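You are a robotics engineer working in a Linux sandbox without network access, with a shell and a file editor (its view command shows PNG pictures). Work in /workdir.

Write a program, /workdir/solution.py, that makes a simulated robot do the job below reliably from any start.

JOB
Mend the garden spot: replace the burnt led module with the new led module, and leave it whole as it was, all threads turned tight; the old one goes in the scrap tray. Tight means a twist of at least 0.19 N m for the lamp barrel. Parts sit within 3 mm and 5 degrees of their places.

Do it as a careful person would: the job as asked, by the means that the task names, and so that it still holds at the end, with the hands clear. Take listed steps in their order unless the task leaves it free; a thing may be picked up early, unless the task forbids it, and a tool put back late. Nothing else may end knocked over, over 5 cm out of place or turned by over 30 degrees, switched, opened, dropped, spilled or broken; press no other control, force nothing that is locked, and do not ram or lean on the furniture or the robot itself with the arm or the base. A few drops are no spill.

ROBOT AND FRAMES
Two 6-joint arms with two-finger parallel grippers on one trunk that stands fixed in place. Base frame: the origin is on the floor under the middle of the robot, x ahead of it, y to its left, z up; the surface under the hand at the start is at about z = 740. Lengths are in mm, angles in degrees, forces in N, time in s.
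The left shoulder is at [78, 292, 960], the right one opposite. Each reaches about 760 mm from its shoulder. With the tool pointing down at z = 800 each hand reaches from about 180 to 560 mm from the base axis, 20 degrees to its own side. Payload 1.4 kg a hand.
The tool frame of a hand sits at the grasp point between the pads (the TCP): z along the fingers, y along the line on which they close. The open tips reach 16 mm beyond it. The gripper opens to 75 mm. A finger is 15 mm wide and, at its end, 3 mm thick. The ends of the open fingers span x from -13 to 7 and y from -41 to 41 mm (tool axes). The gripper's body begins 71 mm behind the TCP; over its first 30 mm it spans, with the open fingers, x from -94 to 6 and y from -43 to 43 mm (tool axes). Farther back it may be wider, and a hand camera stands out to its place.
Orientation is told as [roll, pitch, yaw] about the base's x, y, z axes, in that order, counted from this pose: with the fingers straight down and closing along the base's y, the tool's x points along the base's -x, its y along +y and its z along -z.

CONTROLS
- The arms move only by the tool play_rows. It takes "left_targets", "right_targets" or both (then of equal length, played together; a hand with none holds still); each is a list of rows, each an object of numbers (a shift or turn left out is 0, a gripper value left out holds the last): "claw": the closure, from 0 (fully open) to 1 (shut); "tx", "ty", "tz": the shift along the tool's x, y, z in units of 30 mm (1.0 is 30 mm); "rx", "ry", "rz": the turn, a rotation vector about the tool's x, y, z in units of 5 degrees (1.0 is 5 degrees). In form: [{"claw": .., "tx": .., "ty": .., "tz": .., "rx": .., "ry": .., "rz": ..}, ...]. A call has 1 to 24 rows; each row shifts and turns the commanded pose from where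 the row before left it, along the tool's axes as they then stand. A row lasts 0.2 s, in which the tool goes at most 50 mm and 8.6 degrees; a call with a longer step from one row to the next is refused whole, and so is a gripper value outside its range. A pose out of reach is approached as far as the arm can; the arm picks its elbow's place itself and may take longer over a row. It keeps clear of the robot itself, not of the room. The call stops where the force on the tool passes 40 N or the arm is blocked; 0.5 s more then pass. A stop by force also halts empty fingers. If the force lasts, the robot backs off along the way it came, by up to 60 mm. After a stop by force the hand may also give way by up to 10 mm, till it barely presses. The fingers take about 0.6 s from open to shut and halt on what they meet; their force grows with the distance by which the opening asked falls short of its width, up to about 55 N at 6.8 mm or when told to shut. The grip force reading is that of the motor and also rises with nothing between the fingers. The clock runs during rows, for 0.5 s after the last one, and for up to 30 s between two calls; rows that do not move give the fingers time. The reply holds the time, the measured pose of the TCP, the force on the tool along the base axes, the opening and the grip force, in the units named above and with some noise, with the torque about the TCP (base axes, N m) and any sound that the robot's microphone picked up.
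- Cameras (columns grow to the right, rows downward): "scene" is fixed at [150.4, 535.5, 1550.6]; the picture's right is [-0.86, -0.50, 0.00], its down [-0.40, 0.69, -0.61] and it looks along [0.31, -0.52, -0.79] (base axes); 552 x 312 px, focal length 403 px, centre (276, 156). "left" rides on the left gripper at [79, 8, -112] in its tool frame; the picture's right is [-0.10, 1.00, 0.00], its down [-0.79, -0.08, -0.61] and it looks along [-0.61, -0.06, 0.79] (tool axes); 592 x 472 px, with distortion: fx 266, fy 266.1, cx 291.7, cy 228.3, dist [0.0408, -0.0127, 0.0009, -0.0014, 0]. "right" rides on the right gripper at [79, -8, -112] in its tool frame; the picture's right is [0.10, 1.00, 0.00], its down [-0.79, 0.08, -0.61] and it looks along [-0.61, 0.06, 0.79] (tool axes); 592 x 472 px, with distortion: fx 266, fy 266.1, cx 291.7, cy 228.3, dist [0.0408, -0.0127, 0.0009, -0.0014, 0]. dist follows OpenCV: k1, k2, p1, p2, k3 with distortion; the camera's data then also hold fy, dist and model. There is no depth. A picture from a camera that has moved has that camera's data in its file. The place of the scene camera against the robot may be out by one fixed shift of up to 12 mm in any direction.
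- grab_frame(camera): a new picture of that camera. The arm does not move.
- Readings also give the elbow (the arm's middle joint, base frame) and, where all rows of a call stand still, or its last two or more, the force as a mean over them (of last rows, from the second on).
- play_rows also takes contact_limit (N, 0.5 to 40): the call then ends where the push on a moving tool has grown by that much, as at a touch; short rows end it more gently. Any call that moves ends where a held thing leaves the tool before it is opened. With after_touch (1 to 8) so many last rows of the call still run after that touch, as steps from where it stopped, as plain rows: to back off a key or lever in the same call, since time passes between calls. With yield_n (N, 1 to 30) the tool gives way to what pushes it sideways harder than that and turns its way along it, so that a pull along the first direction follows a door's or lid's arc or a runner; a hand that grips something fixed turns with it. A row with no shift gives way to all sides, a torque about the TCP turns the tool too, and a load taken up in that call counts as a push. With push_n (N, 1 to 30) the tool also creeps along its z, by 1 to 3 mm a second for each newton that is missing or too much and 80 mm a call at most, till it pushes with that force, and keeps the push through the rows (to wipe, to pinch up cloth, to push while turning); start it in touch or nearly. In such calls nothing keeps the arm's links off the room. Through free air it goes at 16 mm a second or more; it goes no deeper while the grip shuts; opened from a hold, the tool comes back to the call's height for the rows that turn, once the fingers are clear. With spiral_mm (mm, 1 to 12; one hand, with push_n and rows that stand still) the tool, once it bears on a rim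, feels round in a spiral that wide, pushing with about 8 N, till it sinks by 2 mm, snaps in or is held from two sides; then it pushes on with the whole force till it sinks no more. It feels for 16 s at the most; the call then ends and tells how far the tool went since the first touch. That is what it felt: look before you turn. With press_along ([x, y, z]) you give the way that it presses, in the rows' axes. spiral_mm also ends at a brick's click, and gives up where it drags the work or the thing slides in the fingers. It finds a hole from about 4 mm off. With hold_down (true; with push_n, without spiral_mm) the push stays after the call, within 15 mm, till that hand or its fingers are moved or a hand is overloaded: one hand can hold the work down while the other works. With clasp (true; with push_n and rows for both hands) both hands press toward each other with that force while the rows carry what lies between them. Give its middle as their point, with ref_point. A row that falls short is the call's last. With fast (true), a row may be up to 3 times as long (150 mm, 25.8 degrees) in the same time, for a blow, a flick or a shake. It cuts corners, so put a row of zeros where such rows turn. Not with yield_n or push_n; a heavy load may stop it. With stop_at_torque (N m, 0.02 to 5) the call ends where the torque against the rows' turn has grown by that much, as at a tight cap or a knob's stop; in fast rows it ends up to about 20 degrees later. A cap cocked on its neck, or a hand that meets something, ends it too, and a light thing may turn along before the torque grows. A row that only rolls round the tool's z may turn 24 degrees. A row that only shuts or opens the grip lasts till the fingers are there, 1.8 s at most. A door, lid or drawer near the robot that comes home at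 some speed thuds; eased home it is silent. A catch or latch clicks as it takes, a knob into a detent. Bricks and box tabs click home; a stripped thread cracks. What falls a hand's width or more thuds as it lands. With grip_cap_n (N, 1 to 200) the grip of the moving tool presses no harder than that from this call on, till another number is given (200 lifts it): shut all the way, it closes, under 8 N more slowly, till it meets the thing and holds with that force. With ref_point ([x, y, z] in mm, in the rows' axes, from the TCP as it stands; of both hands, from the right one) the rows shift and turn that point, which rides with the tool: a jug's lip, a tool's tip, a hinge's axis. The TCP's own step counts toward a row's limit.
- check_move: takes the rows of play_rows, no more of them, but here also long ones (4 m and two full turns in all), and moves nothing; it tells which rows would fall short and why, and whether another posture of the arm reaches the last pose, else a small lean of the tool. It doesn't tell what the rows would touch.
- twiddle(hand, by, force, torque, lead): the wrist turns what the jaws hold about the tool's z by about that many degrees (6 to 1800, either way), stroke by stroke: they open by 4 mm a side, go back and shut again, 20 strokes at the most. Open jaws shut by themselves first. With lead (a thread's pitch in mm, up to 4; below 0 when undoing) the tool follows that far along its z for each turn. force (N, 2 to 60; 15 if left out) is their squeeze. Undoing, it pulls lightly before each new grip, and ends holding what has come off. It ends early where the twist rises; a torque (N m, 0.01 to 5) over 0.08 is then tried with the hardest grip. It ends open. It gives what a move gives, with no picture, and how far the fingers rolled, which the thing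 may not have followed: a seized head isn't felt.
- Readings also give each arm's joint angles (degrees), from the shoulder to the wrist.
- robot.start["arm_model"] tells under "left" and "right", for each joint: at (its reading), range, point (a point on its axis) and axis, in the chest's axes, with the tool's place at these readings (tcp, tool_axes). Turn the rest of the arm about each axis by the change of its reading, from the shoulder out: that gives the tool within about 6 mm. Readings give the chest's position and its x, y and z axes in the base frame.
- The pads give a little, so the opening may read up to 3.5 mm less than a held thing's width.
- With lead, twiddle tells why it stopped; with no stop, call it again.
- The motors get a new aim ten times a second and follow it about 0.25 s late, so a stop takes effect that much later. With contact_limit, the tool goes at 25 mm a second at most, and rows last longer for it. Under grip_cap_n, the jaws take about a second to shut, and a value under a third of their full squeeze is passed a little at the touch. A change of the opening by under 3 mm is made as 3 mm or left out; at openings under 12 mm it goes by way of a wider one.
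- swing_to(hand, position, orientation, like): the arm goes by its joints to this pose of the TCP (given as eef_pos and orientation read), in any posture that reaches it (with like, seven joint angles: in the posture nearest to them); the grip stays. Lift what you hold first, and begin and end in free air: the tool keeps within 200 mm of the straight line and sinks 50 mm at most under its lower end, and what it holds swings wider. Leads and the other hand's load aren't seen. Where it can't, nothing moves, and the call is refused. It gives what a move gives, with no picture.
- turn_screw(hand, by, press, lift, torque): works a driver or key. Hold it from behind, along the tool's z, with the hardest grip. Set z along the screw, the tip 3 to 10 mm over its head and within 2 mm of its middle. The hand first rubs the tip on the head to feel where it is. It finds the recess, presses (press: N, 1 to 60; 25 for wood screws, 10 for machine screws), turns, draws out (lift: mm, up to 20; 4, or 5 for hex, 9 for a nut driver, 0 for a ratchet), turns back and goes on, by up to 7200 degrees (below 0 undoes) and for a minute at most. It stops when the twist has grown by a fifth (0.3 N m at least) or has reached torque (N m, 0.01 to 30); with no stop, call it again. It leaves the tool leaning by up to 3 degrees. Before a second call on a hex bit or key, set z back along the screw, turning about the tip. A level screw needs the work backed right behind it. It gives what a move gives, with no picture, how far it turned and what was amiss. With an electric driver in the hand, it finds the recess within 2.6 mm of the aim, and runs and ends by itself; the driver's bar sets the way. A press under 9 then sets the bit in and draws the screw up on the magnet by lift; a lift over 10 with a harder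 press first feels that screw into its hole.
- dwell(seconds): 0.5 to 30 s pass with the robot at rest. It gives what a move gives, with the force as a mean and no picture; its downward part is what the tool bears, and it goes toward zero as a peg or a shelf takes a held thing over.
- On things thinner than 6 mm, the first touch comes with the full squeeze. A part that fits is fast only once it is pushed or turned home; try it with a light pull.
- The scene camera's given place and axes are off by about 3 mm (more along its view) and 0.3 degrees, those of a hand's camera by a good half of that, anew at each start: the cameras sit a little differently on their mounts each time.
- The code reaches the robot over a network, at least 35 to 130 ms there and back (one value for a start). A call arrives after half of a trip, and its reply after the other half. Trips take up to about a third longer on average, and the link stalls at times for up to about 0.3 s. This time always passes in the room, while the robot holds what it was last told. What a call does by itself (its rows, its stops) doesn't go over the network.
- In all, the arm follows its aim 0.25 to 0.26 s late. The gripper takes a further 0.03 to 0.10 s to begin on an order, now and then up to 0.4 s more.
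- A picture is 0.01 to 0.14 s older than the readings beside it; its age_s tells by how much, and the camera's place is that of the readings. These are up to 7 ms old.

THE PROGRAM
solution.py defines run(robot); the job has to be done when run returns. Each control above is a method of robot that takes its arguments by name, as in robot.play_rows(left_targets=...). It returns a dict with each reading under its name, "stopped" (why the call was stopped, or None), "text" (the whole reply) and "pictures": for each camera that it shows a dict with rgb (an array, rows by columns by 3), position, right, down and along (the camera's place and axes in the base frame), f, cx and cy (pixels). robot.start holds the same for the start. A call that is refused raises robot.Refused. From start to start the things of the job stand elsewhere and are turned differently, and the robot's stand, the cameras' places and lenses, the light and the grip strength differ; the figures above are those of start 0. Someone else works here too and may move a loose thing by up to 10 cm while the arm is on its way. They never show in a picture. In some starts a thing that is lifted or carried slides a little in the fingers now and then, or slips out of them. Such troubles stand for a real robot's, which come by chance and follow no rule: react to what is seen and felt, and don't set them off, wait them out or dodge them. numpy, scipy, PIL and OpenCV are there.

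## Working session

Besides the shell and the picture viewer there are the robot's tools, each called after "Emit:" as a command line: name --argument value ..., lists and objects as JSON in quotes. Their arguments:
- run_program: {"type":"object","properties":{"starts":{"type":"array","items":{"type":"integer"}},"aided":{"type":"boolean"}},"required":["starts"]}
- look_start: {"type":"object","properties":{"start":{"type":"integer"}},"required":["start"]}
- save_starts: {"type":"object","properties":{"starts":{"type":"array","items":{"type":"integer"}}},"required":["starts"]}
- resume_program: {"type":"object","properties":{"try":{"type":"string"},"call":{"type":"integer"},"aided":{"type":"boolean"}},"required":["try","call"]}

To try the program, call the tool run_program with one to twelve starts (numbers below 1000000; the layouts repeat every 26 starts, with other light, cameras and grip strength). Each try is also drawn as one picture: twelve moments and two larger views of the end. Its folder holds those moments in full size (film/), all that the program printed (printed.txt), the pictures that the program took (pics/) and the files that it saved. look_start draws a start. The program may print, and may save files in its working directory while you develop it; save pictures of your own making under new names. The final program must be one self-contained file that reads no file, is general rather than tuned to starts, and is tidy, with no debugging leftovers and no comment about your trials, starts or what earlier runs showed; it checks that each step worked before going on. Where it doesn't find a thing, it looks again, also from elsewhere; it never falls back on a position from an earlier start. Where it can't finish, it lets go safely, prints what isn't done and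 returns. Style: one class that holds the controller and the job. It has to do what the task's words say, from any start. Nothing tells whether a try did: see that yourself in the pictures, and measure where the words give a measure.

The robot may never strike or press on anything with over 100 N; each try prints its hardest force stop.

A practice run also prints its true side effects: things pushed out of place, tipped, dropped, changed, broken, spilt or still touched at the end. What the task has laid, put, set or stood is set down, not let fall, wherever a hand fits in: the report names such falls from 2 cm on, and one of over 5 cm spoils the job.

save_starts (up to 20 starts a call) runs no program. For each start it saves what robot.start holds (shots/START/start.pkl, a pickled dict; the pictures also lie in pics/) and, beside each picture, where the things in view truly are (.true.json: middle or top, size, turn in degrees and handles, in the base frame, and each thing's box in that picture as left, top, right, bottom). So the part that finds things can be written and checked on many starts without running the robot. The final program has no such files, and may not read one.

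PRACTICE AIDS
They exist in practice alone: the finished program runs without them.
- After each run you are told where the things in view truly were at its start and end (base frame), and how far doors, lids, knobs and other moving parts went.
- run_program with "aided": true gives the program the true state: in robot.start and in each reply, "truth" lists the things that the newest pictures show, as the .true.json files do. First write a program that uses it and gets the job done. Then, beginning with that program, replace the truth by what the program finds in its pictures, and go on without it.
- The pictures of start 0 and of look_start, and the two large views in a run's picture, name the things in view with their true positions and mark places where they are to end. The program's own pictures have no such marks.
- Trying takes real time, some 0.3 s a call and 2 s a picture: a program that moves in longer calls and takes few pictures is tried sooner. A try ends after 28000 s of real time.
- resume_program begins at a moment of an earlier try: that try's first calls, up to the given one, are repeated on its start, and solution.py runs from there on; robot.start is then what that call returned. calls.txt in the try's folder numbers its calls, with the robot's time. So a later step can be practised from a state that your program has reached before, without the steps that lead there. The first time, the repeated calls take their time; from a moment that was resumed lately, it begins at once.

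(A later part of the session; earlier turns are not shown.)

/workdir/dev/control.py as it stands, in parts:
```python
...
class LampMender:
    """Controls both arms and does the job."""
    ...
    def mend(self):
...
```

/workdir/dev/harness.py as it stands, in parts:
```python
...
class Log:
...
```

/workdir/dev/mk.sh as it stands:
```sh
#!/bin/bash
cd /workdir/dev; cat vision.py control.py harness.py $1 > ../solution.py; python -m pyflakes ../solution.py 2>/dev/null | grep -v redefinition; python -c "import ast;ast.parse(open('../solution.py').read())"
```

```bash
cd /workdir; cut -c1-200 runs/024_start18/printed.txt | head -230
```

```text
> find_lamp (right) t=4 #2
   calibrate_mount (right,{}) -> True
> calibrate_arm (right) t=7 #5
   look #8 right 215 0.91  at [-74.3 -56.8 205.8]/9.1 surprise [ 5.  -0.4 -0.3  0.3  0.   0.7] F [-1.5, -0.2, 0.1] gap 75.0
   look #11 right 255 0.95  at [-41.2 -27.  176.6]/0.8 surprise [-1.4  0.8 -0.6 -0.4 -0.2  0.8] F [-2.1, -1.4, -0.7] gap 75.0
   look #14 right 246 0.98  at [-43.7 -28.  174.1]/0.4 surprise [-0.6  2.4 -0.7  0.3 -0.3 -0.4] F [1.3, 0.5, -0.3] gap 75.0
   look #17 right 237 0.9  at [-24.4 -19.4 161. ]/19.3 surprise [ 1.4 -0.9  1.2  0.2 -0.5  0.4] F [1.7, 2.1, 0.3] gap 75.0
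> find_tray (right,[ 409.84 -300.11  744.  ]) t=24 #17
   look #20 right 160 0.9 NOT LOCATED at [ -13.4 -237.1  166.5]/0.5 surprise [ 0.1 -0.   0.   0.   0.   0. ] F [-2.5, -0.3, -0.6] gap 75.0
   spot_tray ({}) -> None
   look #23 right 176 0.92 NOT LOCATED at [ -13.  -237.9  204.8]/0.4 surprise [ 0.1 -0.   0.1  0.   0.   0. ] F [0.0, 0.6, -0.6] gap 75.0
   spot_tray ({}) -> [ 362. -386.  744.]
> find_lamp (left) t=35 #24
   calibrate_mount (left,{}) -> True
> calibrate_arm (left) t=42 #30
   look #33 left 217 1.0  at [-64.2  68.3 206.1]/9.7 surprise [ 1.1 -0.8 -1.  -0.3 -0.1 -1. ] F [-1.3, 1.8, -0.4] gap 75.0
   look #36 left 247 0.97  at [-34.7  34.7 178.1]/0.8 surprise [-1.3 -1.3  1.3  0.4  0.   0.5] F [-2.9, 1.7, -0.2] gap 75.0
   look #39 left 210 0.98  at [-32.7  39.5 172.1]/1.2 surprise [ 2.9  1.7 -2.   0.2  0.1 -0.4] F [1.3, -2.8, 1.6] gap 75.0
   look #42 left 226 0.98  at [-23.4  19.1 158.9]/19.5 surprise [-0.5 -3.5  0.8 -0.7 -0.6  0. ] F [2.5, -2.5, 0.4] gap 75.0
> locate (left,new led,[409.96 299.89 744.  ]) t=59 #42
   look #45 left 0 0.0 NOT LOCATED at [-14.6 360.8 127.3]/0.3 surprise [ 0.4 -0.  -0.2  0.  -0.1  0. ] F [0.2, -0.1, 0.0] gap 75.0
   measure new led None 6 0.13 [ 1.3  1.1  0.  -0.  -0.  -0. ]
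   measure new led [-42.  279.1   0.8]/0.0 44 0.96 [ 0.4 -1.7 -1.2 -0.  -0.   0. ]
SAVED c45.pkl at 45
> unscrew (left,1140) t=66 #45
   stroke_range (left) -> ([406.9 -61.1 842. ]/10.0,80)
   look #49 left 233 0.96  at [ -0.2   0.9 156.1]/10.3 surprise [-0.2  2.3  1.1 -0.   0.1  0.5] F [-2.0, 1.9, -0.6] gap 75.0
   glide [15  0] [-1.   0.9 -0.4 -0.   0.3 -0. ]
   look #53 left 290 0.95  at [  0.    1.7 101.3]/9.8 surprise [ 2.1 -0.3 -0.3  0.1 -0.1  0.1] F [2.5, -2.0, 0.2] gap 75.0
   settle 2 [-0.2  0.4 -0.1  0.2 -0.2 -0.3]
      truth barrel[410, -57, 828] t0 y50|
    swung 71 t=92 [ -5.4   0.2 101.8]/8.9 yaw 22.2 F [-4.6, 4.9, -1.0] T [-0.5, -0.2, -0.1] 53.4 27.3
   settle 3 [-1.8  0.4 -0.5  0.4  0.3 -0.7]
    swung 71 t=108 [ -5.6  -0.1 100.1]/8.9 yaw 22.3 F [0.2, 1.8, 0.7] T [-0.76, -0.2, -0.05] 52.9 28.8
   settle 2 [-0.3  0.1 -1.2 -0.  -0.  -0.7]
      truth barrel[410, -57, 829] t0 y-28|
    swung 71 t=123 [ -5.8  -0.2 104.7]/8.9 yaw 22.1 F [1.0, -0.1, 3.2] T [-0.32, -0.01, -0.04] 53.4 28.1
   settle 3 [-1.9  0.8 -1.7  0.2  0.3 -0.7]
    swung 71 t=138 [ -4.9   0.8 101.2]/8.8 yaw 22.3 F [-3.0, 4.2, -6.6] T [-0.49, -0.1, -0.06] 53.6 27.0
   settle 3 [-1.8  1.5 -1.9  0.3  0.4 -0.7]
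      truth barrel[410, -57, 830] t0 y-104|
    swung 71 t=154 [ -5.    0.1 105.3]/9.3 yaw 22.4 F [-4.1, 4.8, -1.3] T [-0.43, -0.15, -0.05] 53.0 26.7
   settle 3 [ 1.7 -1.9  2.7 -0.4 -0.4 -0.4]
    swung 71 t=169 [ -5.6  -0.1 104.5]/8.4 yaw 22.6 F [-3.1, 2.7, -6.2] T [-0.48, -0.1, -0.06] 52.9 27.4
   settle 2 [ 0.8 -0.8  0.8 -0.2 -0.2 -0.7]
      truth barrel[410, -57, 831] t0 y177|
    swung 71 t=184 [ -5.   -0.  108.1]/9.0 yaw 21.9 F [3.1, -0.2, 2.9] T [-0.33, -0.04, -0.07] 53.6 27.2
   settle 2 [-0.5 -0.1  0.7 -0.1  0.  -0.9]
      truth barrel[410, -58, 832] t1 y-41|
    swung 71 t=199 [ -4.2   0.  108.4]/9.5 yaw 23.1 F [-3.1, 3.4, -0.7] T [0.01, 0.05, 0.01] 53.6 26.8
      truth barrel[410, -57, 831] t0 y-42|
SAVED c107.pkl at 107
> take_off (barrel) t=202 #107
> fetch (left,barrel,[407.99 -62.21 796.  ]) t=202 #107
> grip (left,barrel,[407.99 -62.21 796.  ]) t=202 #107
   lean_for (left,barrel,[407.99 -62.21 796.  ],[407.99 -62.21 796.  ]) -> 15
   look #111 left 232 0.98  at [ -1.6   2.8 154.9]/14.5 surprise [-0.8  0.5 -0.6 -0.1 -0.1 -0.1] F [2.2, -2.6, 0.1] gap 75.0
   glide [16 11] [ 0.3  1.2  0.8  0.1 -0.  -0.2]
   look #115 left 265 0.97  at [ -0.5   1.5 118.2]/15.0 surprise [ 0.8 -1.3  0.4  0.  -0.1 -0.1] F [1.7, -2.1, 0.2] gap 75.0
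   glide [6 0] [ 1.2  0.5  3.5  0.  -0.1 -0.1]
   look #119 left 267 0.98  at [ -0.7   1.3 110.7]/15.2 surprise [-0.3 -0.9  1.2 -0.1 -0.1 -0.2] F [-1.3, 1.5, -0.2] gap 75.0
   settle 2 [ 0.2  0.8 -0.9 -0.1 -0.  -0.3]
   look #123 left 270 0.96  at [ -1.5   2.3 104.4]/15.0 surprise [-0.  -0.2 -0.7  0.1 -0.   0. ] F [0.8, -0.5, 0.6] gap 75.0
      truth barrel[410, -57, 832] t0 y-41|
   grip (left,barrel,[407.99 -62.21 796.  ]) -> True
> lift (left) t=222 #124
      truth louvre[411, -58, 852] t0 y-90| barrel[412, -59, 839] t0 y-41|
      truth barrel[411, -57, 857] t0 y-41|
      truth barrel[411, -57, 884] t0 y-41|
      truth barrel[411, -58, 910] t0 y-41|
   glide [31. 53. 74.] [ 0.8 -1.3  3.8 -0.2 -0.1 -0.1]
      truth barrel[411, -57, 910] t0 y-41|
      truth lens[411, -58, 842] t0 y-90|
   look #130 left 236 0.99  at [ -0.6   1.8 181. ]/14.8 surprise [-0.5  1.2 -0.1  0.1  0.4  0.2] F [-2.6, 2.9, -0.8] gap 53.4
   measure barrel [  0.7   0.1 134.6]/0.4 129 0.77 [ 0.1 -0.1  0.9 -0.2 -0.3  0. ]
   lift (left) -> True
   parking_spot (left,barrel) -> [308.   4. 740.]
> set_down (left,[308.   4. 740.]) t=230 #130
      truth barrel[312, 9, 793] t0 y-45|
      truth barrel[313, 9, 793] t0 y-45|
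   look #133 left 89 0.93  at [-98.1  66.3  63.4]/14.2 surprise [ 2.7 -1.9 -0.6  0.2 -0.2  0. ] F [0.1, -0.1, -0.2] gap 53.4
   measure barrel [-97.1  65.   17. ]/0.4 140 0.85 [ 0.  -0.1 -0.  -0.   0.   0. ]
      truth barrel[311, 11, 786] t0 y-45|
   glide [10] [ 0.4 -0.1  0.5  0.2  0.1  0.4]
      truth barrel[310, 13, 775] t0 y-45|
      #135 play_rows [] stopped in row 5 (left hand): the force on the tool changed by as much as was asked; the c
> release (left) t=239 #135
   set_down (left,[308.   4. 740.]) -> True
SAVED c137.pkl at 137
> take_off (optics) t=241 #137
> fetch (left,optics,[407.99 -62.21 800.  ]) t=241 #137
> grip (left,optics,[407.99 -62.21 800.  ]) t=241 #137
   lean_for (left,optics,[407.99 -62.21 800.  ],[407.99 -62.21 800.  ]) -> 10
   look #141 left 281 0.97  at [ -0.3  -2.  149.9]/10.8 surprise [-2.2 -0.7  0.7 -0.3  0.1 -0.2] F [-2.3, 1.8, -0.4] gap 64.9
   glide [16 11] [-0.3  1.5 -1.7  0.2  0.  -0.1]
   look #145 left 328 0.97  at [-1.1  2.6 96.2]/9.9 surprise [ 0.3 -0.  -1.1 -0.   0.  -0. ] F [1.7, -1.4, 0.1] gap 64.9
   glide [6 0] [ 0.4 -0.1  2.6 -0.1 -0.3  0. ]
   look #149 left 353 0.97  at [ 1.7 -0.2 92.4]/10.8 surprise [ 2.4 -1.2  1.9 -0.4 -0.4  0.1] F [-2.8, 2.2, -0.2] gap 64.9
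   settle 1 [-0.   0.8  0.9  0.  -0.3  0.1]
   look #152 left 344 0.96  at [ 0.9  0.8 90. ]/10.3 surprise [ 2.1 -1.1  1.2 -0.2 -0.   0.1] F [-1.1, 1.5, -0.2] gap 64.9
   settle 1 [-0.1  0.8  0.2  0.2  0.1  0. ]
   look #155 left 330 0.97  at [-0.7  2.5 87.8]/9.9 surprise [ 0.6  0.5 -0.4 -0.1 -0.   0.1] F [-0.7, 1.1, 1.1] gap 64.9
      truth louvre[412, -57, 853] t0 y-89| lens[411, -57, 842] t0 y-90| reflector[411, -57, 819] t0 y-89|
   grip (left,optics,[407.99 -62.21 800.  ]) -> True
> lift (left) t=264 #156
      truth louvre[413, -58, 864] t0 y-89| lens[413, -59, 853] t0 y-90| reflector[412, -58, 830] t0 y-89|
      truth louvre[411, -57, 867] t0 y-89| lens[411, -57, 857] t0 y-90| reflector[411, -57, 833] t0 y-89|
      truth louvre[411, -56, 875] t1 y-89| lens[411, -57, 865] t1 y-90| reflector[410, -56, 842] t1 y-89|
   glide [19. 28.] [ 0.1  0.8 -3.3  0.1  0.3  0.1]
      truth louvre[411, -56, 876] t1 y-89|
   look #161 left 366 0.97  at [ -0.9   2.2 112.1]/9.8 surprise [-0.9  0.  -1.3  0.  -0.1 -0.1] F [0.5, -1.2, -1.7] gap 41.5
   measure optics [-0.6  1.6 84.2]/0.8 159 0.94 [-0.4  0.1  0.8 -0.2  0.6  0. ]
   lift (left) -> True
   parking_spot (left,optics) -> [404.  76. 740.]
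> set_down (left,[404.  76. 740.]) t=269 #161
      truth louvre[408, 78, 814] t0 y-76| lens[408, 77, 803] t0 y-77| reflector[408, 78, 780] t0 y-76|
      truth louvre[409, 78, 814] t0 y-76| lens[409, 77, 803] t0 y-77| reflector[408, 77, 780] t0 y-76|
   look #164 left 185 0.89  at [ -2.1 133.7  48.8]/10.2 surprise [ 2.7 -4.1  1.8 -0.4  0.1 -0. ] F [-0.3, 0.0, 0.4] gap 41.5
   measure optics [ -1.6 133.1  21. ]/0.8 170 0.96 [-0.1 -0.   0.  -0.   0.1 -0. ]
      truth louvre[405, 83, 803] t0 y-76| lens[405, 82, 792] t0 y-77| reflector[405, 83, 769] t0 y-75|
   glide [10] [-0.4  0.7  0.  -0.1  0.3  0.4]
      truth louvre[404, 84, 793] t0 y-76| lens[404, 83, 782] t0 y-77| reflector[404, 83, 759] t0 y-75|
> release (left) t=278 #166
      truth louvre[404, 84, 792] t0 y-76| reflector[404, 84, 759] t0 y-75|
   set_down (left,[404.  76. 740.]) -> True
SAVED c168.pkl at 168
> scrap_burnt_led () t=281 #168
> find_tray (right,[ 362. -386.  744.]) t=284 #169
   look #172 right 76 0.94 NOT LOCATED at [ -61.4 -317.7  168.4]/0.3 surprise [ 0.1 -0.1  0.1  0.   0.   0. ] F [-1.8, 0.9, 0.0] gap 75.0
   spot_tray ({}) -> [ 349.98 -384.22  744.  ]
> fetch (right,burnt led,[ 349.98 -384.22  744.  ]) t=288 #172
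> grip (right,burnt led,[ 349.98 -384.22  744.  ]) t=288 #172
   lean_for (right,burnt led,[407.99 -62.21 800.  ],[ 349.98 -384.22  744.  ]) -> 0
   look #176 right 438 0.93  at [  2.    3.8 107.1]/0.8 surprise [ 0.2  2.3  0.3  0.  -0.4 -0.1] F [-2.4, -1.7, -1.2] gap 50.0
   glide [16 11] [-0.7 -0.3  1.3 -0.2  0.2 -0.4]
   look #180 right 420 0.92  at [-0.8  0.  94.7]/0.4 surprise [-0.2  0.4 -0.1 -0.   0.1  0.1] F [-0.4, -0.2, 1.6] gap 50.0
   glide [6 0] [-0.5  0.1  1.3 -0.  -0.1  0.2]
   look #184 right 421 0.92  at [-0.3 -0.6 83.7]/0.2 surprise [ 0.2 -0.7 -0.2  0.2  0.  -0. ] F [0.1, 0.4, 1.1] gap 50.0
      truth burnt[410, -57, 808] t0 y-90|
   grip (right,burnt led,[ 349.98 -384.22  744.  ]) -> True
> lift (right) t=305 #185
      truth burnt[410, -57, 811] t0 y-90|
      truth burnt[411, -57, 822] t0 y-90|
   glide [18.] [ 0.6  0.1 -2.5 -0.1  0.1  0. ]
      truth burnt[411, -57, 823] t0 y-90|
   look #189 right 399 0.92  at [-0.3 -0.5 96.7]/0.2 surprise [-0.2  0.1 -1.2 -0.   0.1  0. ] F [0.6, 0.0, -2.4] gap 26.9
   measure burnt led [ 1.   0.5 75.6]/0.4 75 0.91 [ 0.6  0.4  1.3  0.3 -0.5  0. ]
   lift (right) -> True
> set_down (right,[ 349.98 -384.22  744.  ]) t=309 #189
      truth burnt[351, -380, 772] t0 y-141|
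   look #192 right 0 0.0 NOT LOCATED at [ -61.4 -324.2   43.6]/0.4 surprise [ 0.5  0.1 -0.2 -0.1 -0.2 -0. ] F [-0.3, 0.1, 1.1] gap 26.9
   measure burnt led [ -60.9 -324.5   23.9]/0.3 75 0.89 [-1.   0.3  1.4  0.3  0.1 -0. ]
      truth burnt[353, -380, 764] t0 y-141|
   glide [10] [-0.8 -1.4  1.3 -0.2 -0.   0.1]
      truth burnt[353, -380, 751] t0 y-141|
> release (right) t=319 #194
      truth burnt[354, -379, 751] t0 y-141|
   set_down (right,[ 349.98 -384.22  744.  ]) -> True
> find_tray (right,[ 349.98 -384.22  744.  ]) t=323 #196
   look #199 right 57 0.88 NOT LOCATED at [ -71.8 -320.7  166.1]/0.4 surprise [ 0.  -0.   0.   0.1 -0.   0. ] F [1.8, -1.1, -1.3] gap 49.8
   spot_tray ({}) -> [ 355.37 -382.4   744.  ]
> locate (right,burnt led,[ 349.51 -385.62  742.76]) t=327 #199
   look #202 right 35 1.0 NOT LOCATED at [ -73.9 -320.4  128.2]/0.4 surprise [-0.1  0.  -0.1  0.   0.   0. ] F [0.8, -0.3, 0.4] gap 49.8
   measure burnt led [ -57.7 -323.4    2.9]/0.1 44 0.9 [ 0.8  0.   0.2  0.   0.1 -0. ]
SAVED c203.pkl at 203
> put_on (new led) t=332 #203
> fetch (left,new led,[407.99 -62.21 800.  ]) t=332 #203
> locate (left,new led,[366.   216.89 740.78]) t=332 #203
   look #206 left 161 0.89 NOT LOCATED at [-55.1 283.8 124.3]/0.2 surprise [-0.   0.   0.1  0.   0.   0. ] F [-0.8, 0.4, -0.4] gap 65.5
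   measure new led [-33.2 275.2   0.7]/0.0 43 0.93 [ 8.7 -3.9 -0.1 -0.  -0.   0. ]
> grip (left,new led,[407.99 -62.21 800.  ]) t=337 #206
   lean_for (left,new led,[374.75 213.02 740.69],[407.99 -62.21 800.  ]) -> 0
   look #210 left 64 0.77 NOT LOCATED at [-31.2 276.9  46.7]/0.2 surprise [ 0.1 -0.1 -0.1  0.  -0.  -0. ] F [0.2, 0.7, 1.4] gap 50.5
   measure new led [-33.6 274.7   0.7]/0.2 68 0.97 [-0.4 -0.5 -0.  -0.  -0.1  0. ]
   glide [16 11] [ 0.6  0.2 -0.2  0.1  0.2 -0. ]
   look #214 left 47 0.67 NOT LOCATED at [-33.  274.9  33.9]/0.1 surprise [-0.   0.  -0.1 -0.  -0.1  0. ] F [0.5, 0.3, 0.7] gap 50.5
   measure new led [-33.7 274.6   0.7]/0.3 72 0.97 [-0.1 -0.1  0.1 -0.  -0.1 -0. ]
   glide [6 0] [ 0.5  0.   0.8  0.1  0.1 -0. ]
   look #218 left 36 0.63 NOT LOCATED at [-33.3 274.5  24.1]/0.1 surprise [-0.1 -0.1 -0.   0.  -0.  -0. ] F [-0.2, 1.0, 1.6] gap 50.5
   measure new led [-33.4 274.2   0.6]/0.4 75 0.97 [ 0.2 -0.4 -0.1 -0.  -0.1  0. ]
   grip (left,new led,[407.99 -62.21 800.  ]) -> True
> lift (left) t=352 #219
      truth module[376, 217, 757] t0 y-84|
      truth module[375, 217, 771] t0 y-84|
   glide [22.] [-0.8  0.  -1.7  0.   0.1  0.1]
   look #223 left 61 0.73 NOT LOCATED at [-34.8 274.2  43.7]/0.2 surprise [-0.   0.   0.1  0.   0.   0. ] F [0.4, 0.3, -1.8] gap 26.9
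   measure new led [-34.  273.7  21.3]/0.5 54 0.96 [ 0.4 -0.4  0.3 -0.1 -0.2 -0. ]
   lift (left) -> True
> lower_onto_lamp (left) t=356 #223
      truth module[409, -55, 826] t1 y-35|
   look #226 left 408 0.93  at [ -1.2   1.2 101.1]/1.1 surprise [-2.8 -0.6  0.3  0.7 -0.   0.2] F [1.1, -0.8, 0.3] gap 26.9
   measure new led [-0.5  1.9 78.9]/1.4 52 0.96 [-0.   0.   0.1  0.2 -0.2 -0. ]
      truth module[410, -57, 817] t2 y-35|
      truth module[411, -58, 816] t2 y-35|
   glide [12  9] [ 0.9 -0.5  0.   0.3 -0.1  0.3]
   look #230 left 421 0.95  at [ 0.2 -0.9 91. ]/0.8 surprise [-0.1 -0.3 -0.3 -0.1  0.  -0. ] F [2.0, -1.0, -0.7] gap 26.9
   measure new led [ 0.7 -0.8 69.1]/0.3 50 0.96 [-0.2 -0.1  0.3  0.1 -0.1 -0. ]
      truth module[410, -58, 816] t2 y-35|
      truth module[411, -58, 816] t2 y-35|
      truth module[410, -58, 816] t2 y-35|
      truth module[411, -59, 816] t2 y-35|
   settle 4 [ 0.4 -1.9  0.9 -0.6 -0.2 -0.2]
   look #236 left 416 0.93  at [ 0.8 -1.5 91.3]/1.4 surprise [ 0.7  0.4 -0.5 -0.1  0.   0.1] F [2.9, -2.5, -0.5] gap 26.9
   measure new led [ 1.4 -1.7 69.2]/0.7 49 0.94 [ 0.1  0.  -0.1  0.  -0.2  0. ]
      truth module[413, -60, 822] t2 y-35|
      truth module[411, -59, 819] t2 y-35|
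      truth module[409, -57, 817] t2 y-35|
      truth module[410, -58, 818] t2 y-35|
   settle 4 [ 0.1 -0.1  0.8 -0.4 -0.  -0.1]
   look #242 left 410 0.94  at [-0.3 -0.8 93. ]/1.4 surprise [ 0.  -0.6  1.1 -0.1 -0.1  0. ] F [-2.5, 1.6, -0.9] gap 26.9
   measure new led [ 0.2 -0.9 71.1]/0.5 50 0.96 [-0.1 -0.   0.1  0.  -0.1  0. ]
      truth module[411, -58, 818] t2 y-35|
      truth module[409, -57, 816] t2 y-35|
      truth module[411, -58, 817] t2 y-35|
      truth module[408, -55, 811] t2 y-35|
   settle 4 [-2.2  1.4 -3.7  0.6  0.5 -0.1]
   look #248 left 402 0.96  at [-2.3  2.  86.5]/1.7 surprise [ 0.3  0.6 -0.7 -0.1 -0.  -0. ] F [2.7, -2.1, -1.0] gap 26.9
   measure new led [-3.4  1.6 66.3]/0.9 46 0.94 [-1.3 -0.7  1.7 -0.2  0.4  0. ]
      truth module[411, -56, 814] t2 y-35|
   settle 1 [-0.4 -0.3 -0.3  0.2  0.1 -0.2]
      truth module[410, -57, 808] t2 y-35|
   look #252 left 400 0.94  at [-0.1  0.5 82.6]/1.0 surprise [-0.2 -0.4  1.4 -0.1 -0.1 -0. ] F [1.3, -2.0, 4.9] gap 26.9
   measure new led [-0.2  0.3 61.7]/0.1 36 0.86 [ 0.7  0.4 -0.7  0.   0.   0. ]
   lower_onto_lamp (left) -> True
> release (left) t=387 #252
      truth module[410, -57, 807] t0 y-35|
   look #256 left 413 0.95  at [  1.3  -0.3 110.4]/0.8 surprise [-0.2  0.4  0.6  0.2  0.2  0.1] F [-2.9, 2.6, 0.1] gap 49.8
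   measure new led [-0.4  0.1 61.8]/0.6 25 0.96 [-0.2 -0.2  0.1  0.5 -0.5 -0. ]
   sits_on_lamp (left,new led,60) -> True
SAVED c256.pkl at 256
```

View /workdir/runs/024_start18/film.png

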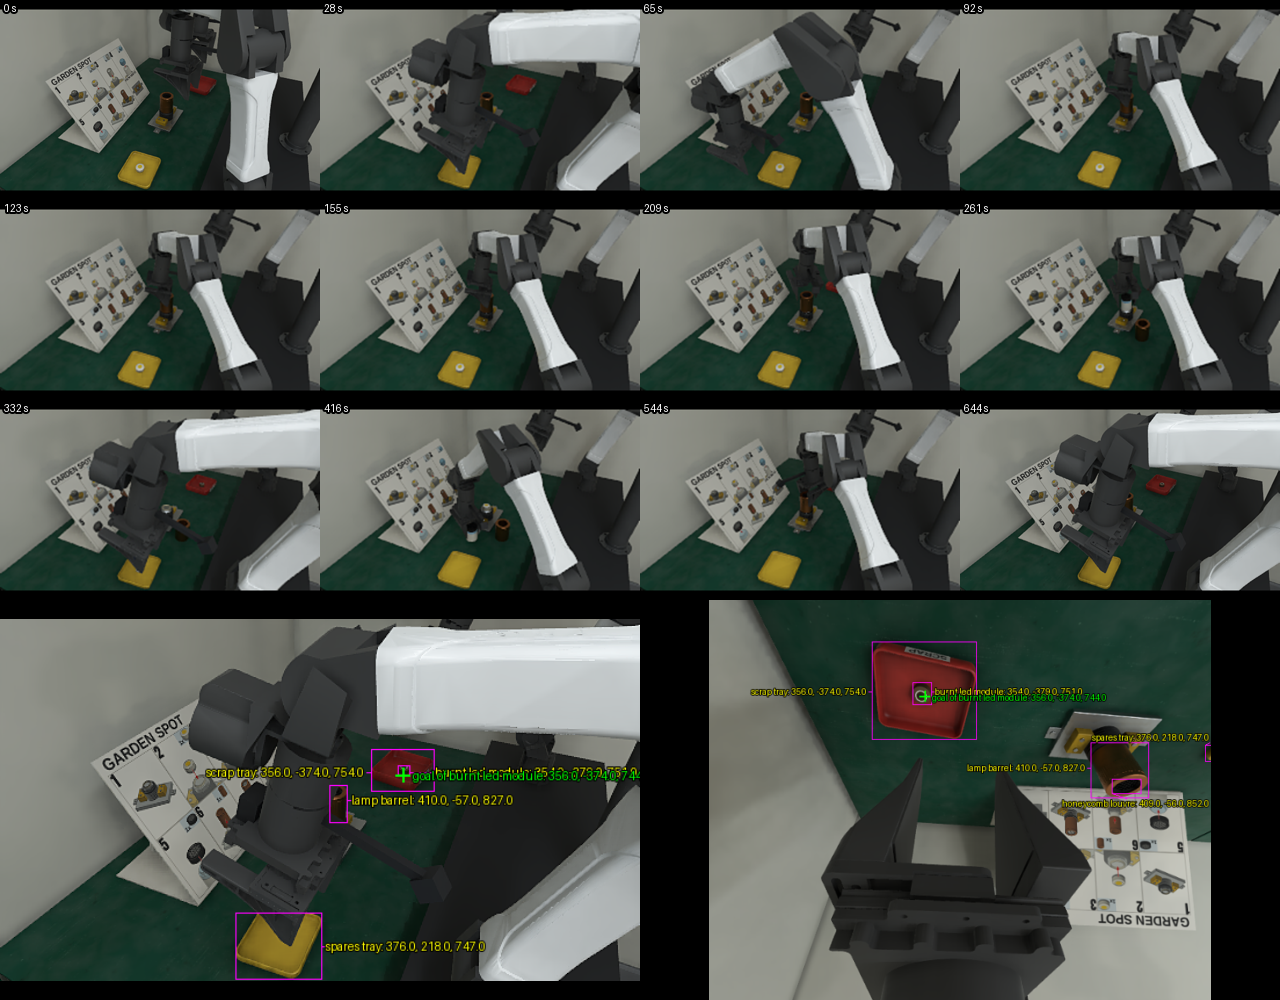

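```bash
cd /workdir/dev; cat > full.py <<'EOF'
def run(robot):
    import traceback
    out=sys.stdout; sys.stdout=open('trace.txt','w')
    robot=Log(robot); m=LampMender(robot); end='?'
    try: m.mend(); end='DONE'
    except Exception as e: traceback.print_exc(file=sys.stdout); end='FAILED %s'%e
    sys.stdout.close(); sys.stdout=out
    T=open('trace.txt').read().split('\n')
    print(end,robot.n,'| feel',sum('FEEL' in l for l in T),'false',[l.split()[0]+' '+l.split(',')[1][:6] if ',' in l else l.split()[0] for l in T if l.endswith('-> False')],'left tool',sum('left the tool' in l for l in T))
EOF
./mk.sh full.py
```

```text
(no output)
```

Emit:
run_program --starts '[1,2,4,7,9,11,12,24]' --aided true

```text
start 1: the program ran to its end; ended at 609 s after 381 calls; force stops 0; side effects: none; picture: runs/025_start1/film.png
truly, at the start (base frame, mm): led module middle [379.0, 380.0, 751.0], turned -58.0 degrees; honeycomb louvre middle [360.0, 93.0, 852.0], turned -90.0 degrees; lamp barrel middle [360.0, 93.0, 827.0], turned -90.0 degrees; scrap tray top [400.0, -119.0, 744.0], turned -89.0 degrees; spares tray middle [379.0, 380.0, 747.0], turned -58.0 degrees; scrap tray middle [400.0, -119.0, 754.0], turned -89.0 degrees; leaflet middle [593.0, 124.0, 873.0], turned -89.0 degrees
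truly, at the end (base frame, mm): daylight lens middle [360.0, 93.0, 842.0], turned -90.0 degrees; honeycomb louvre middle [359.0, 94.0, 852.0], turned -90.0 degrees; lamp barrel middle [360.0, 93.0, 827.0], turned -47.0 degrees; burnt led module middle [402.0, -119.0, 751.0], turned -118.0 degrees; scrap tray top [400.0, -119.0, 744.0], turned -89.0 degrees; spares tray middle [379.0, 380.0, 747.0], turned -58.0 degrees; scrap tray middle [400.0, -119.0, 754.0], turned -89.0 degrees; leaflet middle [593.0, 124.0, 873.0], turned -89.0 degrees
DONE 381 | feel 0 false ['grip burnt '] left tool 1

start 2: the program ran to its end; ended at 725 s after 428 calls; force stops 0; side effects: none; picture: runs/025_start2/film.png
truly, at the start (base frame, mm): led module middle [497.0, 335.0, 751.0], turned -51.0 degrees; honeycomb louvre middle [460.0, 43.0, 852.0], turned -90.0 degrees; lamp barrel middle [460.0, 43.0, 827.0], turned -90.0 degrees; scrap tray top [473.0, -274.0, 744.0], turned -116.0 degrees; scrap tray middle [473.0, -274.0, 754.0], turned -116.0 degrees; spares tray middle [497.0, 335.0, 747.0], turned -51.0 degrees
truly, at the end (base frame, mm): daylight lens middle [461.0, 44.0, 842.0], turned -90.0 degrees; honeycomb louvre middle [461.0, 44.0, 852.0], turned -90.0 degrees; lamp barrel middle [460.0, 43.0, 827.0], turned -75.0 degrees; burnt led module middle [474.0, -279.0, 751.0], turned -128.0 degrees; scrap tray top [473.0, -274.0, 744.0], turned -116.0 degrees; scrap tray middle [473.0, -274.0, 754.0], turned -116.0 degrees; spares tray middle [497.0, 335.0, 747.0], turned -51.0 degrees
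DONE 428 | feel 4 false ['sits_on_lamp new le'] left tool 0

start 4: the program ran to its end; ended at 622 s after 380 calls; force stops 0; side effects: none; picture: runs/025_start4/film.png
truly, at the start (base frame, mm): led module middle [341.0, 381.0, 751.0], turned -104.0 degrees; honeycomb louvre middle [410.0, 93.0, 852.0], turned -90.0 degrees; lamp barrel middle [410.0, 93.0, 827.0], turned -90.0 degrees; scrap tray top [525.0, -193.0, 744.0], turned -104.0 degrees; spares tray middle [341.0, 381.0, 747.0], turned -104.0 degrees; leaflet middle [656.0, 177.0, 873.0], turned -92.0 degrees; scrap tray middle [525.0, -193.0, 754.0], turned -104.0 degrees
truly, at the end (base frame, mm): daylight lens middle [409.0, 94.0, 842.0], turned -90.0 degrees; honeycomb louvre middle [409.0, 94.0, 852.0], turned -90.0 degrees; lamp barrel middle [410.0, 93.0, 827.0], turned -44.0 degrees; burnt led module middle [525.0, -196.0, 751.0], turned -126.0 degrees; scrap tray top [525.0, -193.0, 744.0], turned -104.0 degrees; spares tray middle [341.0, 381.0, 747.0], turned -104.0 degrees; scrap tray middle [525.0, -193.0, 754.0], turned -104.0 degrees
DONE 380 | feel 0 false [] left tool 0

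start 7: the program ran to its end; ended at 628 s after 384 calls; force stops 0; side effects: none; picture: runs/025_start7/film.png
truly, at the start (base frame, mm): led module middle [299.0, 307.0, 751.0], turned -122.0 degrees; honeycomb louvre middle [360.0, -7.0, 852.0], turned -90.0 degrees; lamp barrel middle [360.0, -7.0, 827.0], turned -90.0 degrees; scrap tray top [309.0, -331.0, 744.0], turned -74.0 degrees; scrap tray middle [309.0, -331.0, 754.0], turned -74.0 degrees; spares tray middle [299.0, 307.0, 747.0], turned -122.0 degrees; leaflet middle [595.0, 24.0, 873.0], turned -88.0 degrees
truly, at the end (base frame, mm): daylight lens middle [360.0, -8.0, 842.0], turned -90.0 degrees; honeycomb louvre middle [360.0, -7.0, 852.0], turned -90.0 degrees; lamp barrel middle [360.0, -7.0, 827.0], turned -47.0 degrees; burnt led module middle [312.0, -334.0, 751.0], turned -139.0 degrees; scrap tray top [309.0, -331.0, 744.0], turned -74.0 degrees; scrap tray middle [309.0, -331.0, 754.0], turned -74.0 degrees; spares tray middle [299.0, 307.0, 747.0], turned -122.0 degrees
DONE 384 | feel 1 false ['grip burnt '] left tool 0

start 9: the program ran to its end; ended at 697 s after 440 calls; force stops 0; side effects: none; picture: runs/025_start9/film.png
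truly, at the start (base frame, mm): led module middle [495.0, 315.0, 751.0], turned -62.0 degrees; daylight lens middle [460.0, 93.0, 842.0], turned -90.0 degrees; honeycomb louvre middle [460.0, 93.0, 852.0], turned -90.0 degrees; lamp barrel middle [460.0, 93.0, 827.0], turned -90.0 degrees; scrap tray top [588.0, -207.0, 744.0], turned -66.0 degrees; spares tray middle [495.0, 315.0, 747.0], turned -62.0 degrees; scrap tray middle [588.0, -207.0, 754.0], turned -66.0 degrees; leaflet middle [704.0, 122.0, 873.0], turned -92.0 degrees
truly, at the end (base frame, mm): daylight lens middle [461.0, 92.0, 842.0], turned -95.0 degrees; honeycomb louvre middle [461.0, 93.0, 852.0], turned -94.0 degrees; lamp barrel middle [460.0, 93.0, 827.0], turned -64.0 degrees; burnt led module middle [592.0, -203.0, 751.0], turned -124.0 degrees; scrap tray top [588.0, -207.0, 744.0], turned -66.0 degrees; spares tray middle [495.0, 315.0, 747.0], turned -62.0 degrees; scrap tray middle [588.0, -207.0, 754.0], turned -66.0 degrees
DONE 440 | feel 1 false [] left tool 0

start 11: the program ran to its end; ended at 622 s after 385 calls; force stops 0; side effects: none; picture: runs/025_start11/film.png
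truly, at the start (base frame, mm): led module middle [329.0, 364.0, 751.0], turned -86.0 degrees; daylight lens middle [360.0, 43.0, 842.0], turned -90.0 degrees; honeycomb louvre middle [360.0, 43.0, 852.0], turned -90.0 degrees; lamp barrel middle [360.0, 43.0, 827.0], turned -90.0 degrees; scrap tray top [367.0, -211.0, 744.0], turned -102.0 degrees; scrap tray middle [367.0, -211.0, 754.0], turned -102.0 degrees; spares tray middle [329.0, 364.0, 747.0], turned -86.0 degrees; leaflet middle [599.0, 57.0, 873.0], turned -91.0 degrees
truly, at the end (base frame, mm): daylight lens middle [359.0, 44.0, 842.0], turned -85.0 degrees; honeycomb louvre middle [359.0, 44.0, 852.0], turned -83.0 degrees; lamp barrel middle [360.0, 43.0, 827.0], turned 20.0 degrees; burnt led module middle [364.0, -213.0, 751.0], turned -120.0 degrees; scrap tray top [367.0, -211.0, 744.0], turned -102.0 degrees; spares tray middle [329.0, 364.0, 747.0], turned -86.0 degrees; scrap tray middle [367.0, -211.0, 754.0], turned -102.0 degrees
DONE 385 | feel 1 false ['grip barrel'] left tool 0

start 12: the program ran to its end; ended at 685 s after 424 calls; force stops 0; side effects: none; picture: runs/025_start12/film.png
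truly, at the start (base frame, mm): led module middle [430.0, 308.0, 751.0], turned -54.0 degrees; honeycomb louvre middle [460.0, -7.0, 852.0], turned -90.0 degrees; lamp barrel middle [460.0, -7.0, 827.0], turned -90.0 degrees; scrap tray top [461.0, -339.0, 744.0], turned -63.0 degrees; spares tray middle [430.0, 308.0, 747.0], turned -54.0 degrees; scrap tray middle [461.0, -339.0, 754.0], turned -63.0 degrees
truly, at the end (base frame, mm): daylight lens middle [460.0, -6.0, 842.0], turned -88.0 degrees; honeycomb louvre middle [460.0, -6.0, 852.0], turned -88.0 degrees; lamp barrel middle [460.0, -7.0, 827.0], turned -42.0 degrees; burnt led module middle [463.0, -342.0, 751.0], turned 180.0 degrees; scrap tray top [461.0, -339.0, 744.0], turned -63.0 degrees; scrap tray middle [461.0, -339.0, 754.0], turned -63.0 degrees; spares tray middle [430.0, 308.0, 747.0], turned -54.0 degrees
DONE 424 | feel 2 false ['grip burnt '] left tool 0

start 24: the program ran to its end; ended at 702 s after 437 calls; force stops 0; side effects: none; picture: runs/025_start24/film.png
truly, at the start (base frame, mm): led module middle [387.0, 317.0, 751.0], turned -112.0 degrees; honeycomb louvre middle [410.0, 43.0, 852.0], turned -90.0 degrees; lamp barrel middle [410.0, 43.0, 827.0], turned -90.0 degrees; scrap tray top [404.0, -143.0, 744.0], turned -83.0 degrees; scrap tray middle [404.0, -143.0, 754.0], turned -83.0 degrees; spares tray middle [387.0, 317.0, 747.0], turned -112.0 degrees; leaflet middle [665.0, 10.0, 873.0], turned -90.0 degrees
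truly, at the end (base frame, mm): daylight lens middle [409.0, 44.0, 842.0], turned -87.0 degrees; honeycomb louvre middle [409.0, 43.0, 852.0], turned -83.0 degrees; lamp barrel middle [410.0, 43.0, 827.0], turned -85.0 degrees; burnt led module middle [404.0, -139.0, 751.0], turned 171.0 degrees; scrap tray top [404.0, -143.0, 744.0], turned -83.0 degrees; spares tray middle [387.0, 317.0, 747.0], turned -112.0 degrees; scrap tray middle [404.0, -143.0, 754.0], turned -83.0 degrees
DONE 437 | feel 2 false ['sits_on_lamp barrel'] left tool 0
```

```bash
cd /workdir/runs; ls 025_start1; grep -n -B14 -A22 "left the tool" 025_start1/trace.txt | cut -c1-220
```

```text
c113.pkl
c138.pkl
c205.pkl
c248.pkl
c286.pkl
c320.pkl
c39.pkl
c87.pkl
calls.txt
film
film.png
log.pkl
pics
printed.txt
solution.py
trace.txt
127-   settle 5 [-0.2  0.2 -0.9  0.1  0.1 -0.1]
128-   look #161 right 434 0.88  at [-1.5 -0.  80.3]/9.7 surprise [ 0.2 -0.1 -1.2 -0.2  0.2 -0.1] F [2.4, 2.8, -0.3] gap 50.2
129-   settle 6 [-0.3  0.1  0.2  0.1  0.  -0.1]
130-   look #169 right 434 0.88  at [-2.5  0.5 83.7]/10.1 surprise [-0.6  0.6  1.   0.2 -0.1 -0. ] F [-2.0, -1.4, -0.3] gap 50.2
131-   settle 3 [-0.1 -0.  -1.  -0.2  0.2 -0. ]
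132-   grip (right,burnt led,[ 386.15 -141.23  744.  ]) -> False
133-> grip (right,burnt led,[ 386.15 -141.23  744.  ]) t=291 #174
134-   lean_for (right,burnt led,[332.64  73.05 800.  ],[ 386.15 -141.23  744.  ]) -> 10
135-   look #178 right 387 0.91  at [ -0.7  -5.6 103.3]/9.4 surprise [-0.8 -3.7 -2.1 -0.2  0.4  0.1] F [1.7, 2.0, 0.3] gap 49.8
136-   glide [16 11] [ 0.6  0.2  1.7  0.1 -0.3 -0.1]
137-   look #182 right 402 0.9  at [ 0.3 -0.6 96. ]/10.4 surprise [ 0.5  0.4  0.8  0.  -0.1 -0. ] F [0.0, -0.9, 1.8] gap 49.8
138-   glide [6 0] [-0.2 -0.1  0.   0.1  0.   0.3]
139-   look #186 right 396 0.9  at [-0.7 -0.9 82.4]/9.8 surprise [ 0.4  0.5 -0.1 -0.2  0.2 -0. ] F [-1.4, -2.6, -0.8] gap 49.8
140-      truth burnt[360, 94, 807] t0 y-90|
141:      #187 play_rows [] stopped in row 2 (right hand): the held thing left the tool; the commanded pose is now the
142-   grip (right,burnt led,[ 386.15 -141.23  744.  ]) -> True
143-> lift (right) t=306 #187
144-      truth burnt[360, 94, 813] t0 y-90|
145-      truth burnt[359, 93, 820] t0 y-90|
146-   glide [18.] [-0.2 -0.3 -3.8 -0.2  0.1  0.1]
147-      truth burnt[359, 93, 821] t0 y-90|
148-   look #191 right 390 0.9  at [-1.7 -1.5 96. ]/9.4 surprise [-1.1 -0.9 -0.7 -0.   0.  -0.1] F [0.7, 0.9, -0.9] gap 26.7
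149-   measure burnt led [-1.  -0.6 74.5]/0.6 77 0.87 [ 0.5  0.7  0.9  0.6 -0.6  0. ]
150-   lift (right) -> True
151-> set_down (right,[ 386.15 -141.23  744.  ]) t=310 #191
152-      truth burnt[400, -121, 776] t0 y-118|
153-      truth burnt[401, -120, 775] t0 y-118|
154-   look #194 right 81 0.49 NOT LOCATED at [  51.8 -216.1   44.6]/8.9 surprise [ 0.5  0.3 -0.1  0.  -0.1 -0. ] F [-0.5, 0.1, 0.7] gap 26.7
155-   measure burnt led [  52.1 -215.8   23.5]/0.1 70 0.76 [-0.5 -0.1  0.5  0.2  0.1 -0. ]
156-      truth burnt[401, -120, 766] t0 y-118|
157-   glide [10] [-0.8 -1.  -0.1 -0.   0.3 -0.1]
158-      truth burnt[402, -120, 752] t0 y-118|
159-> release (right) t=319 #196
160-      truth burnt[402, -119, 751] t0 y-118|
161-   set_down (right,[ 386.15 -141.23  744.  ]) -> True
162-> find_tray (right,[ 386.15 -141.23  744.  ]) t=321 #198
163-   look #201 right 224 0.89  at [  45.3 -215.9  165.7]/1.1 surprise [ 3.1  6.6  2.8  1.  -0.6  0. ] F [-0.4, 0.2, -1.1] gap 49.8
```

```bash
cd /workdir/runs; for s in 7 12 11; do echo == $s; grep -n -B14 -A4 "grip.*False" 025_start$s/trace.txt | cut -c1-180; done
```

```text
== 7
119-   set_down (left,[368. 160. 740.]) -> True
120-SAVED c146.pkl at 146
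121-> scrap_burnt_led () t=260 #146
122-> find_tray (right,[ 317.83 -313.45  744.  ]) t=262 #147
123-   look #150 right 126 0.93 NOT LOCATED at [ -70.6 -327.1  166.3]/0.4 surprise [ 0.1 -0.   0.1  0.   0.   0. ] F [-2.3, -0.7, -0.7] gap 74.9
124-   spot_tray ({}) -> [ 315.79 -312.98  744.  ]
125-> fetch (right,burnt led,[ 315.79 -312.98  744.  ]) t=266 #150
126-> grip (right,burnt led,[ 315.79 -312.98  744.  ]) t=266 #150
127-   lean_for (right,burnt led,[371.12  15.25 800.  ],[ 315.79 -312.98  744.  ]) -> 0
128-   look #154 right 479 0.92  at [ -0.8   3.4 106.2]/0.3 surprise [ 0.2  2.2  0.7 -0.1 -0.3 -0.1] F [-2.2, -1.2, 0.7] gap 50.0
129-   glide [16 11] [-0.6  0.4  1.9 -0.   0.1 -0. ]
130-   look #158 right 420 0.94  at [-0.9  0.4 95.2]/0.2 surprise [-0.3 -0.  -0.2  0.   0.1  0.1] F [-0.2, -0.3, -0.1] gap 50.0
131-   glide [6 0] [ 0.  -0.1 -0.2 -0.1  0.3  0.1]
132-   look #162 right 421 0.9  at [-0.2  0.4 82.1]/0.4 surprise [-0.2  0.5 -0.2  0.   0.1  0.1] F [-0.3, -0.3, 0.8] gap 50.0
133:   grip (right,burnt led,[ 315.79 -312.98  744.  ]) -> False
134-> grip (right,burnt led,[ 315.79 -312.98  744.  ]) t=284 #164
135-   lean_for (right,burnt led,[371.12  15.25 800.  ],[ 315.79 -312.98  744.  ]) -> 0
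136-   look #168 right 425 0.93  at [  0.8   0.  101.7]/0.1 surprise [ 0.2 -0.3 -0.4 -0.1 -0.2  0. ] F [0.2, -0.9, -1.1] gap 49.7
137-   glide [16 11] [ 0.3  0.5  2.6  0.1 -0.3  0.2]
== 12
117-> scrap_burnt_led () t=250 #136
118-> find_tray (right,[ 455.31 -323.95  744.  ]) t=253 #137
119-   look #140 right 73 0.9 NOT LOCATED at [ -22.7 -338.6  167.6]/0.4 surprise [ 0.   0.1  0.1 -0.  -0.   0. ] F [-2.7, 0.1, -0.8] gap 75.1
120-   spot_tray ({}) -> [ 455.33 -322.08  744.  ]
121-> fetch (right,burnt led,[ 455.33 -322.08  744.  ]) t=258 #140
122-> grip (right,burnt led,[ 455.33 -322.08  744.  ]) t=258 #140
123-   lean_for (right,burnt led,[464.47  16.34 800.  ],[ 455.33 -322.08  744.  ]) -> 0
124-   look #145 right 423 0.95  at [  0.7   0.9 107.1]/0.9 surprise [ 0.8 -0.5  2.   0.2  1.   0. ] F [0.0, 0.1, 0.3] gap 50.0
125-   glide [16 11] [ 0.6  0.2  0.7  0.3 -0.2  0. ]
126-   look #149 right 431 0.95  at [ 2.6  1.1 95.9]/0.5 surprise [ 2.   1.   1.7  0.1 -0.2  0. ] F [0.2, -0.2, -0.4] gap 50.0
127-   glide [6 0] [ 0.4  0.6  3.4  0.1 -0.1  0.2]
128-   look #153 right 421 0.93  at [ 0.   0.9 86.3]/0.1 surprise [-0.4  0.3  0.4  0.  -0.   0. ] F [-0.6, -0.3, 0.7] gap 50.0
129-   settle 2 [ 0.2  0.6 -0.2  0.1 -0.1  0.1]
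130-   look #157 right 429 0.93  at [ 0.2  1.2 82.2]/0.1 surprise [-0.   0.6 -0.  -0.   0.   0.1] F [-2.2, -2.5, 0.7] gap 50.0
131:   grip (right,burnt led,[ 455.33 -322.08  744.  ]) -> False
132-> grip (right,burnt led,[ 455.33 -322.08  744.  ]) t=281 #159
133-   lean_for (right,burnt led,[464.47  16.34 800.  ],[ 455.33 -322.08  744.  ]) -> 0
134-   look #163 right 440 0.92  at [ -2.6   2.  104.7]/1.0 surprise [-3.6  0.5 -1.1 -0.  -0.7  0.2] F [-3.1, -2.7, -0.3] gap 50.0
135-   glide [16 11] [-1.7 -2.3 -4.1 -0.8  0.4  0.3]
== 11
265-   look #275 left 284 0.9  at [  0.8  -0.9 151.2]/0.8 surprise [-0.3 -0.2 -0.5  0.2  0.4 -0. ] F [-0.1, -0.7, -0.9] gap 65.3
266-   measure optics [ 1.  -0.2 60.8]/0.4 104 0.97 [ 0.2 -0.1 -0.8  0.4  0.2 -0. ]
267-   sits_on_lamp (left,optics,60) -> True
268-SAVED c275.pkl at 275
269-> put_on (barrel) t=406 #275
270-> fetch (left,barrel,[377.4   54.59 796.  ]) t=406 #275
271-> locate (left,barrel,[283.2  123.54 738.62]) t=406 #275
272-   look #278 left 196 0.93  at [-105.3   80.5  128. ]/0.8 surprise [ 0.6  0.5  1.3 -0.5 -0.6  0.1] F [-0.4, 0.3, 0.0] gap 65.3
273-   measure barrel [-93.7  69.3  -2.2]/0.1 118 0.93 [ 0.5  0.3 -0.9 -0.1 -0.1  0. ]
274-> grip (left,barrel,[377.4   54.59 796.  ]) t=411 #278
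275-   lean_for (left,barrel,[283.69 123.88 737.77],[377.4   54.59 796.  ]) -> 0
276-      truth barrel[225, 57, 775] t0 y28|
277-   look #282 left 236 0.92  at [-94.3  71.2  99.1]/0.5 surprise [-0.1 -0.8  1.1 -0.3  0.2 -0.4] F [0.1, -0.1, -0.1] gap 75.0
278-   measure barrel None 5 0.04 [-1.3 -2.  -0.2  0.1  0.   0. ]
279:   grip (left,barrel,[377.4   54.59 796.  ]) -> False
280-> locate (left,barrel,[283.69 123.88 737.77]) t=418 #282
281-   look #285 left 222 0.94  at [-103.9   79.8  122.6]/0.3 surprise [ 1.2 -0.2 -1.  -0.1 -0.2  0.6] F [0.5, -0.2, -1.0] gap 75.0
282-   measure barrel None 7 0.05 [-1.7 -5.2  0.5  0.1 -0.1 -0. ]
283-   measure barrel [-134.9   18.7   -0.7]/0.5 94 0.91 [ 0.1 -1.6 -2.7  0.   0.5  0. ]
```

```bash
cd /workdir/dev; cat f2.py | head -30; python - <<'EOF'
import pickle
def load(run):
    f=open(f'/workdir/runs/{run}/log.pkl','rb'); out=[]
    while True:
        try: x=pickle.load(f)
        except EOFError: break
        if x[0]!='note': out.append(x)
    return out
for run,ns in (('025_start7',[163,164]),('025_start12',[158,159]),('025_start1',[173,174,187])):
    L=load(run)
    for n in ns:
        name,kw,r=L[n]
        print(run,n,name,{k:(v if 'targets' not in k else [x.get('claw') for x in v]) for k,v in kw.items()},r['right_finger_gap'],r['right_grasp_force'],r['stopped'],r['clock']-L[n-1][2]['clock'] if 'clock' in L[n-1][2] else None)
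EOF
```

```text
exec(open('/workdir/dev/ov.py').read().split("if __name__")[0])
import glob
L=load(glob.glob('/workdir/runs/%s*/log.pkl'%sys.argv[1])[0]); n=0; h=sys.argv[2]; want=set()
for a in sys.argv[3:]:
    lo,hi=a.split('-'); want|=set(range(int(lo),int(hi)+1))
for name,kw,r in L[1:]:
    if name=='note': continue
    n+=1
    if n in want and name!='grab_frame':
        rows=kw.get(h+'_targets',[]); s=np.sum([[row.get(k,0) for k in('tx','ty','tz','rx','ry','rz')] for row in rows],0)*np.repeat([30,5],3) if rows else ''
        print(n,name,len(rows),s if isinstance(s,str) else s.round(1),{k:v for k,v in kw.items() if 'targets' not in k},'->',r['clock'],r[h+'_eef_pos'],r[h+'_orientation'],'F',r[h+'_contact_force'],r[h+'_finger_gap'])
025_start7 163 play_rows {'right_targets': [1.0, None], 'grip_cap_n': 25} 33.8 22.8 None None
025_start7 164 play_rows {'right_targets': [0.33333333333333337]} 49.7 0.1 None 1.0
025_start12 158 play_rows {'right_targets': [1.0, None], 'grip_cap_n': 25} 35.0 22.9 None None
025_start12 159 play_rows {'right_targets': [0.33333333333333337]} 50.0 0.1 None 1.0
025_start1 173 play_rows {'right_targets': [1.0, None], 'grip_cap_n': 25} 35.0 22.1 None 1.8000000000000114
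025_start1 174 play_rows {'right_targets': [0.33333333333333337]} 49.8 0.1 None 1.0
025_start1 187 play_rows {'right_targets': [1.0, None], 'grip_cap_n': 25} 26.7 21.0 stopped in row 2 (right hand): the held thing left the tool; the commanded pose is now the measured one None
```

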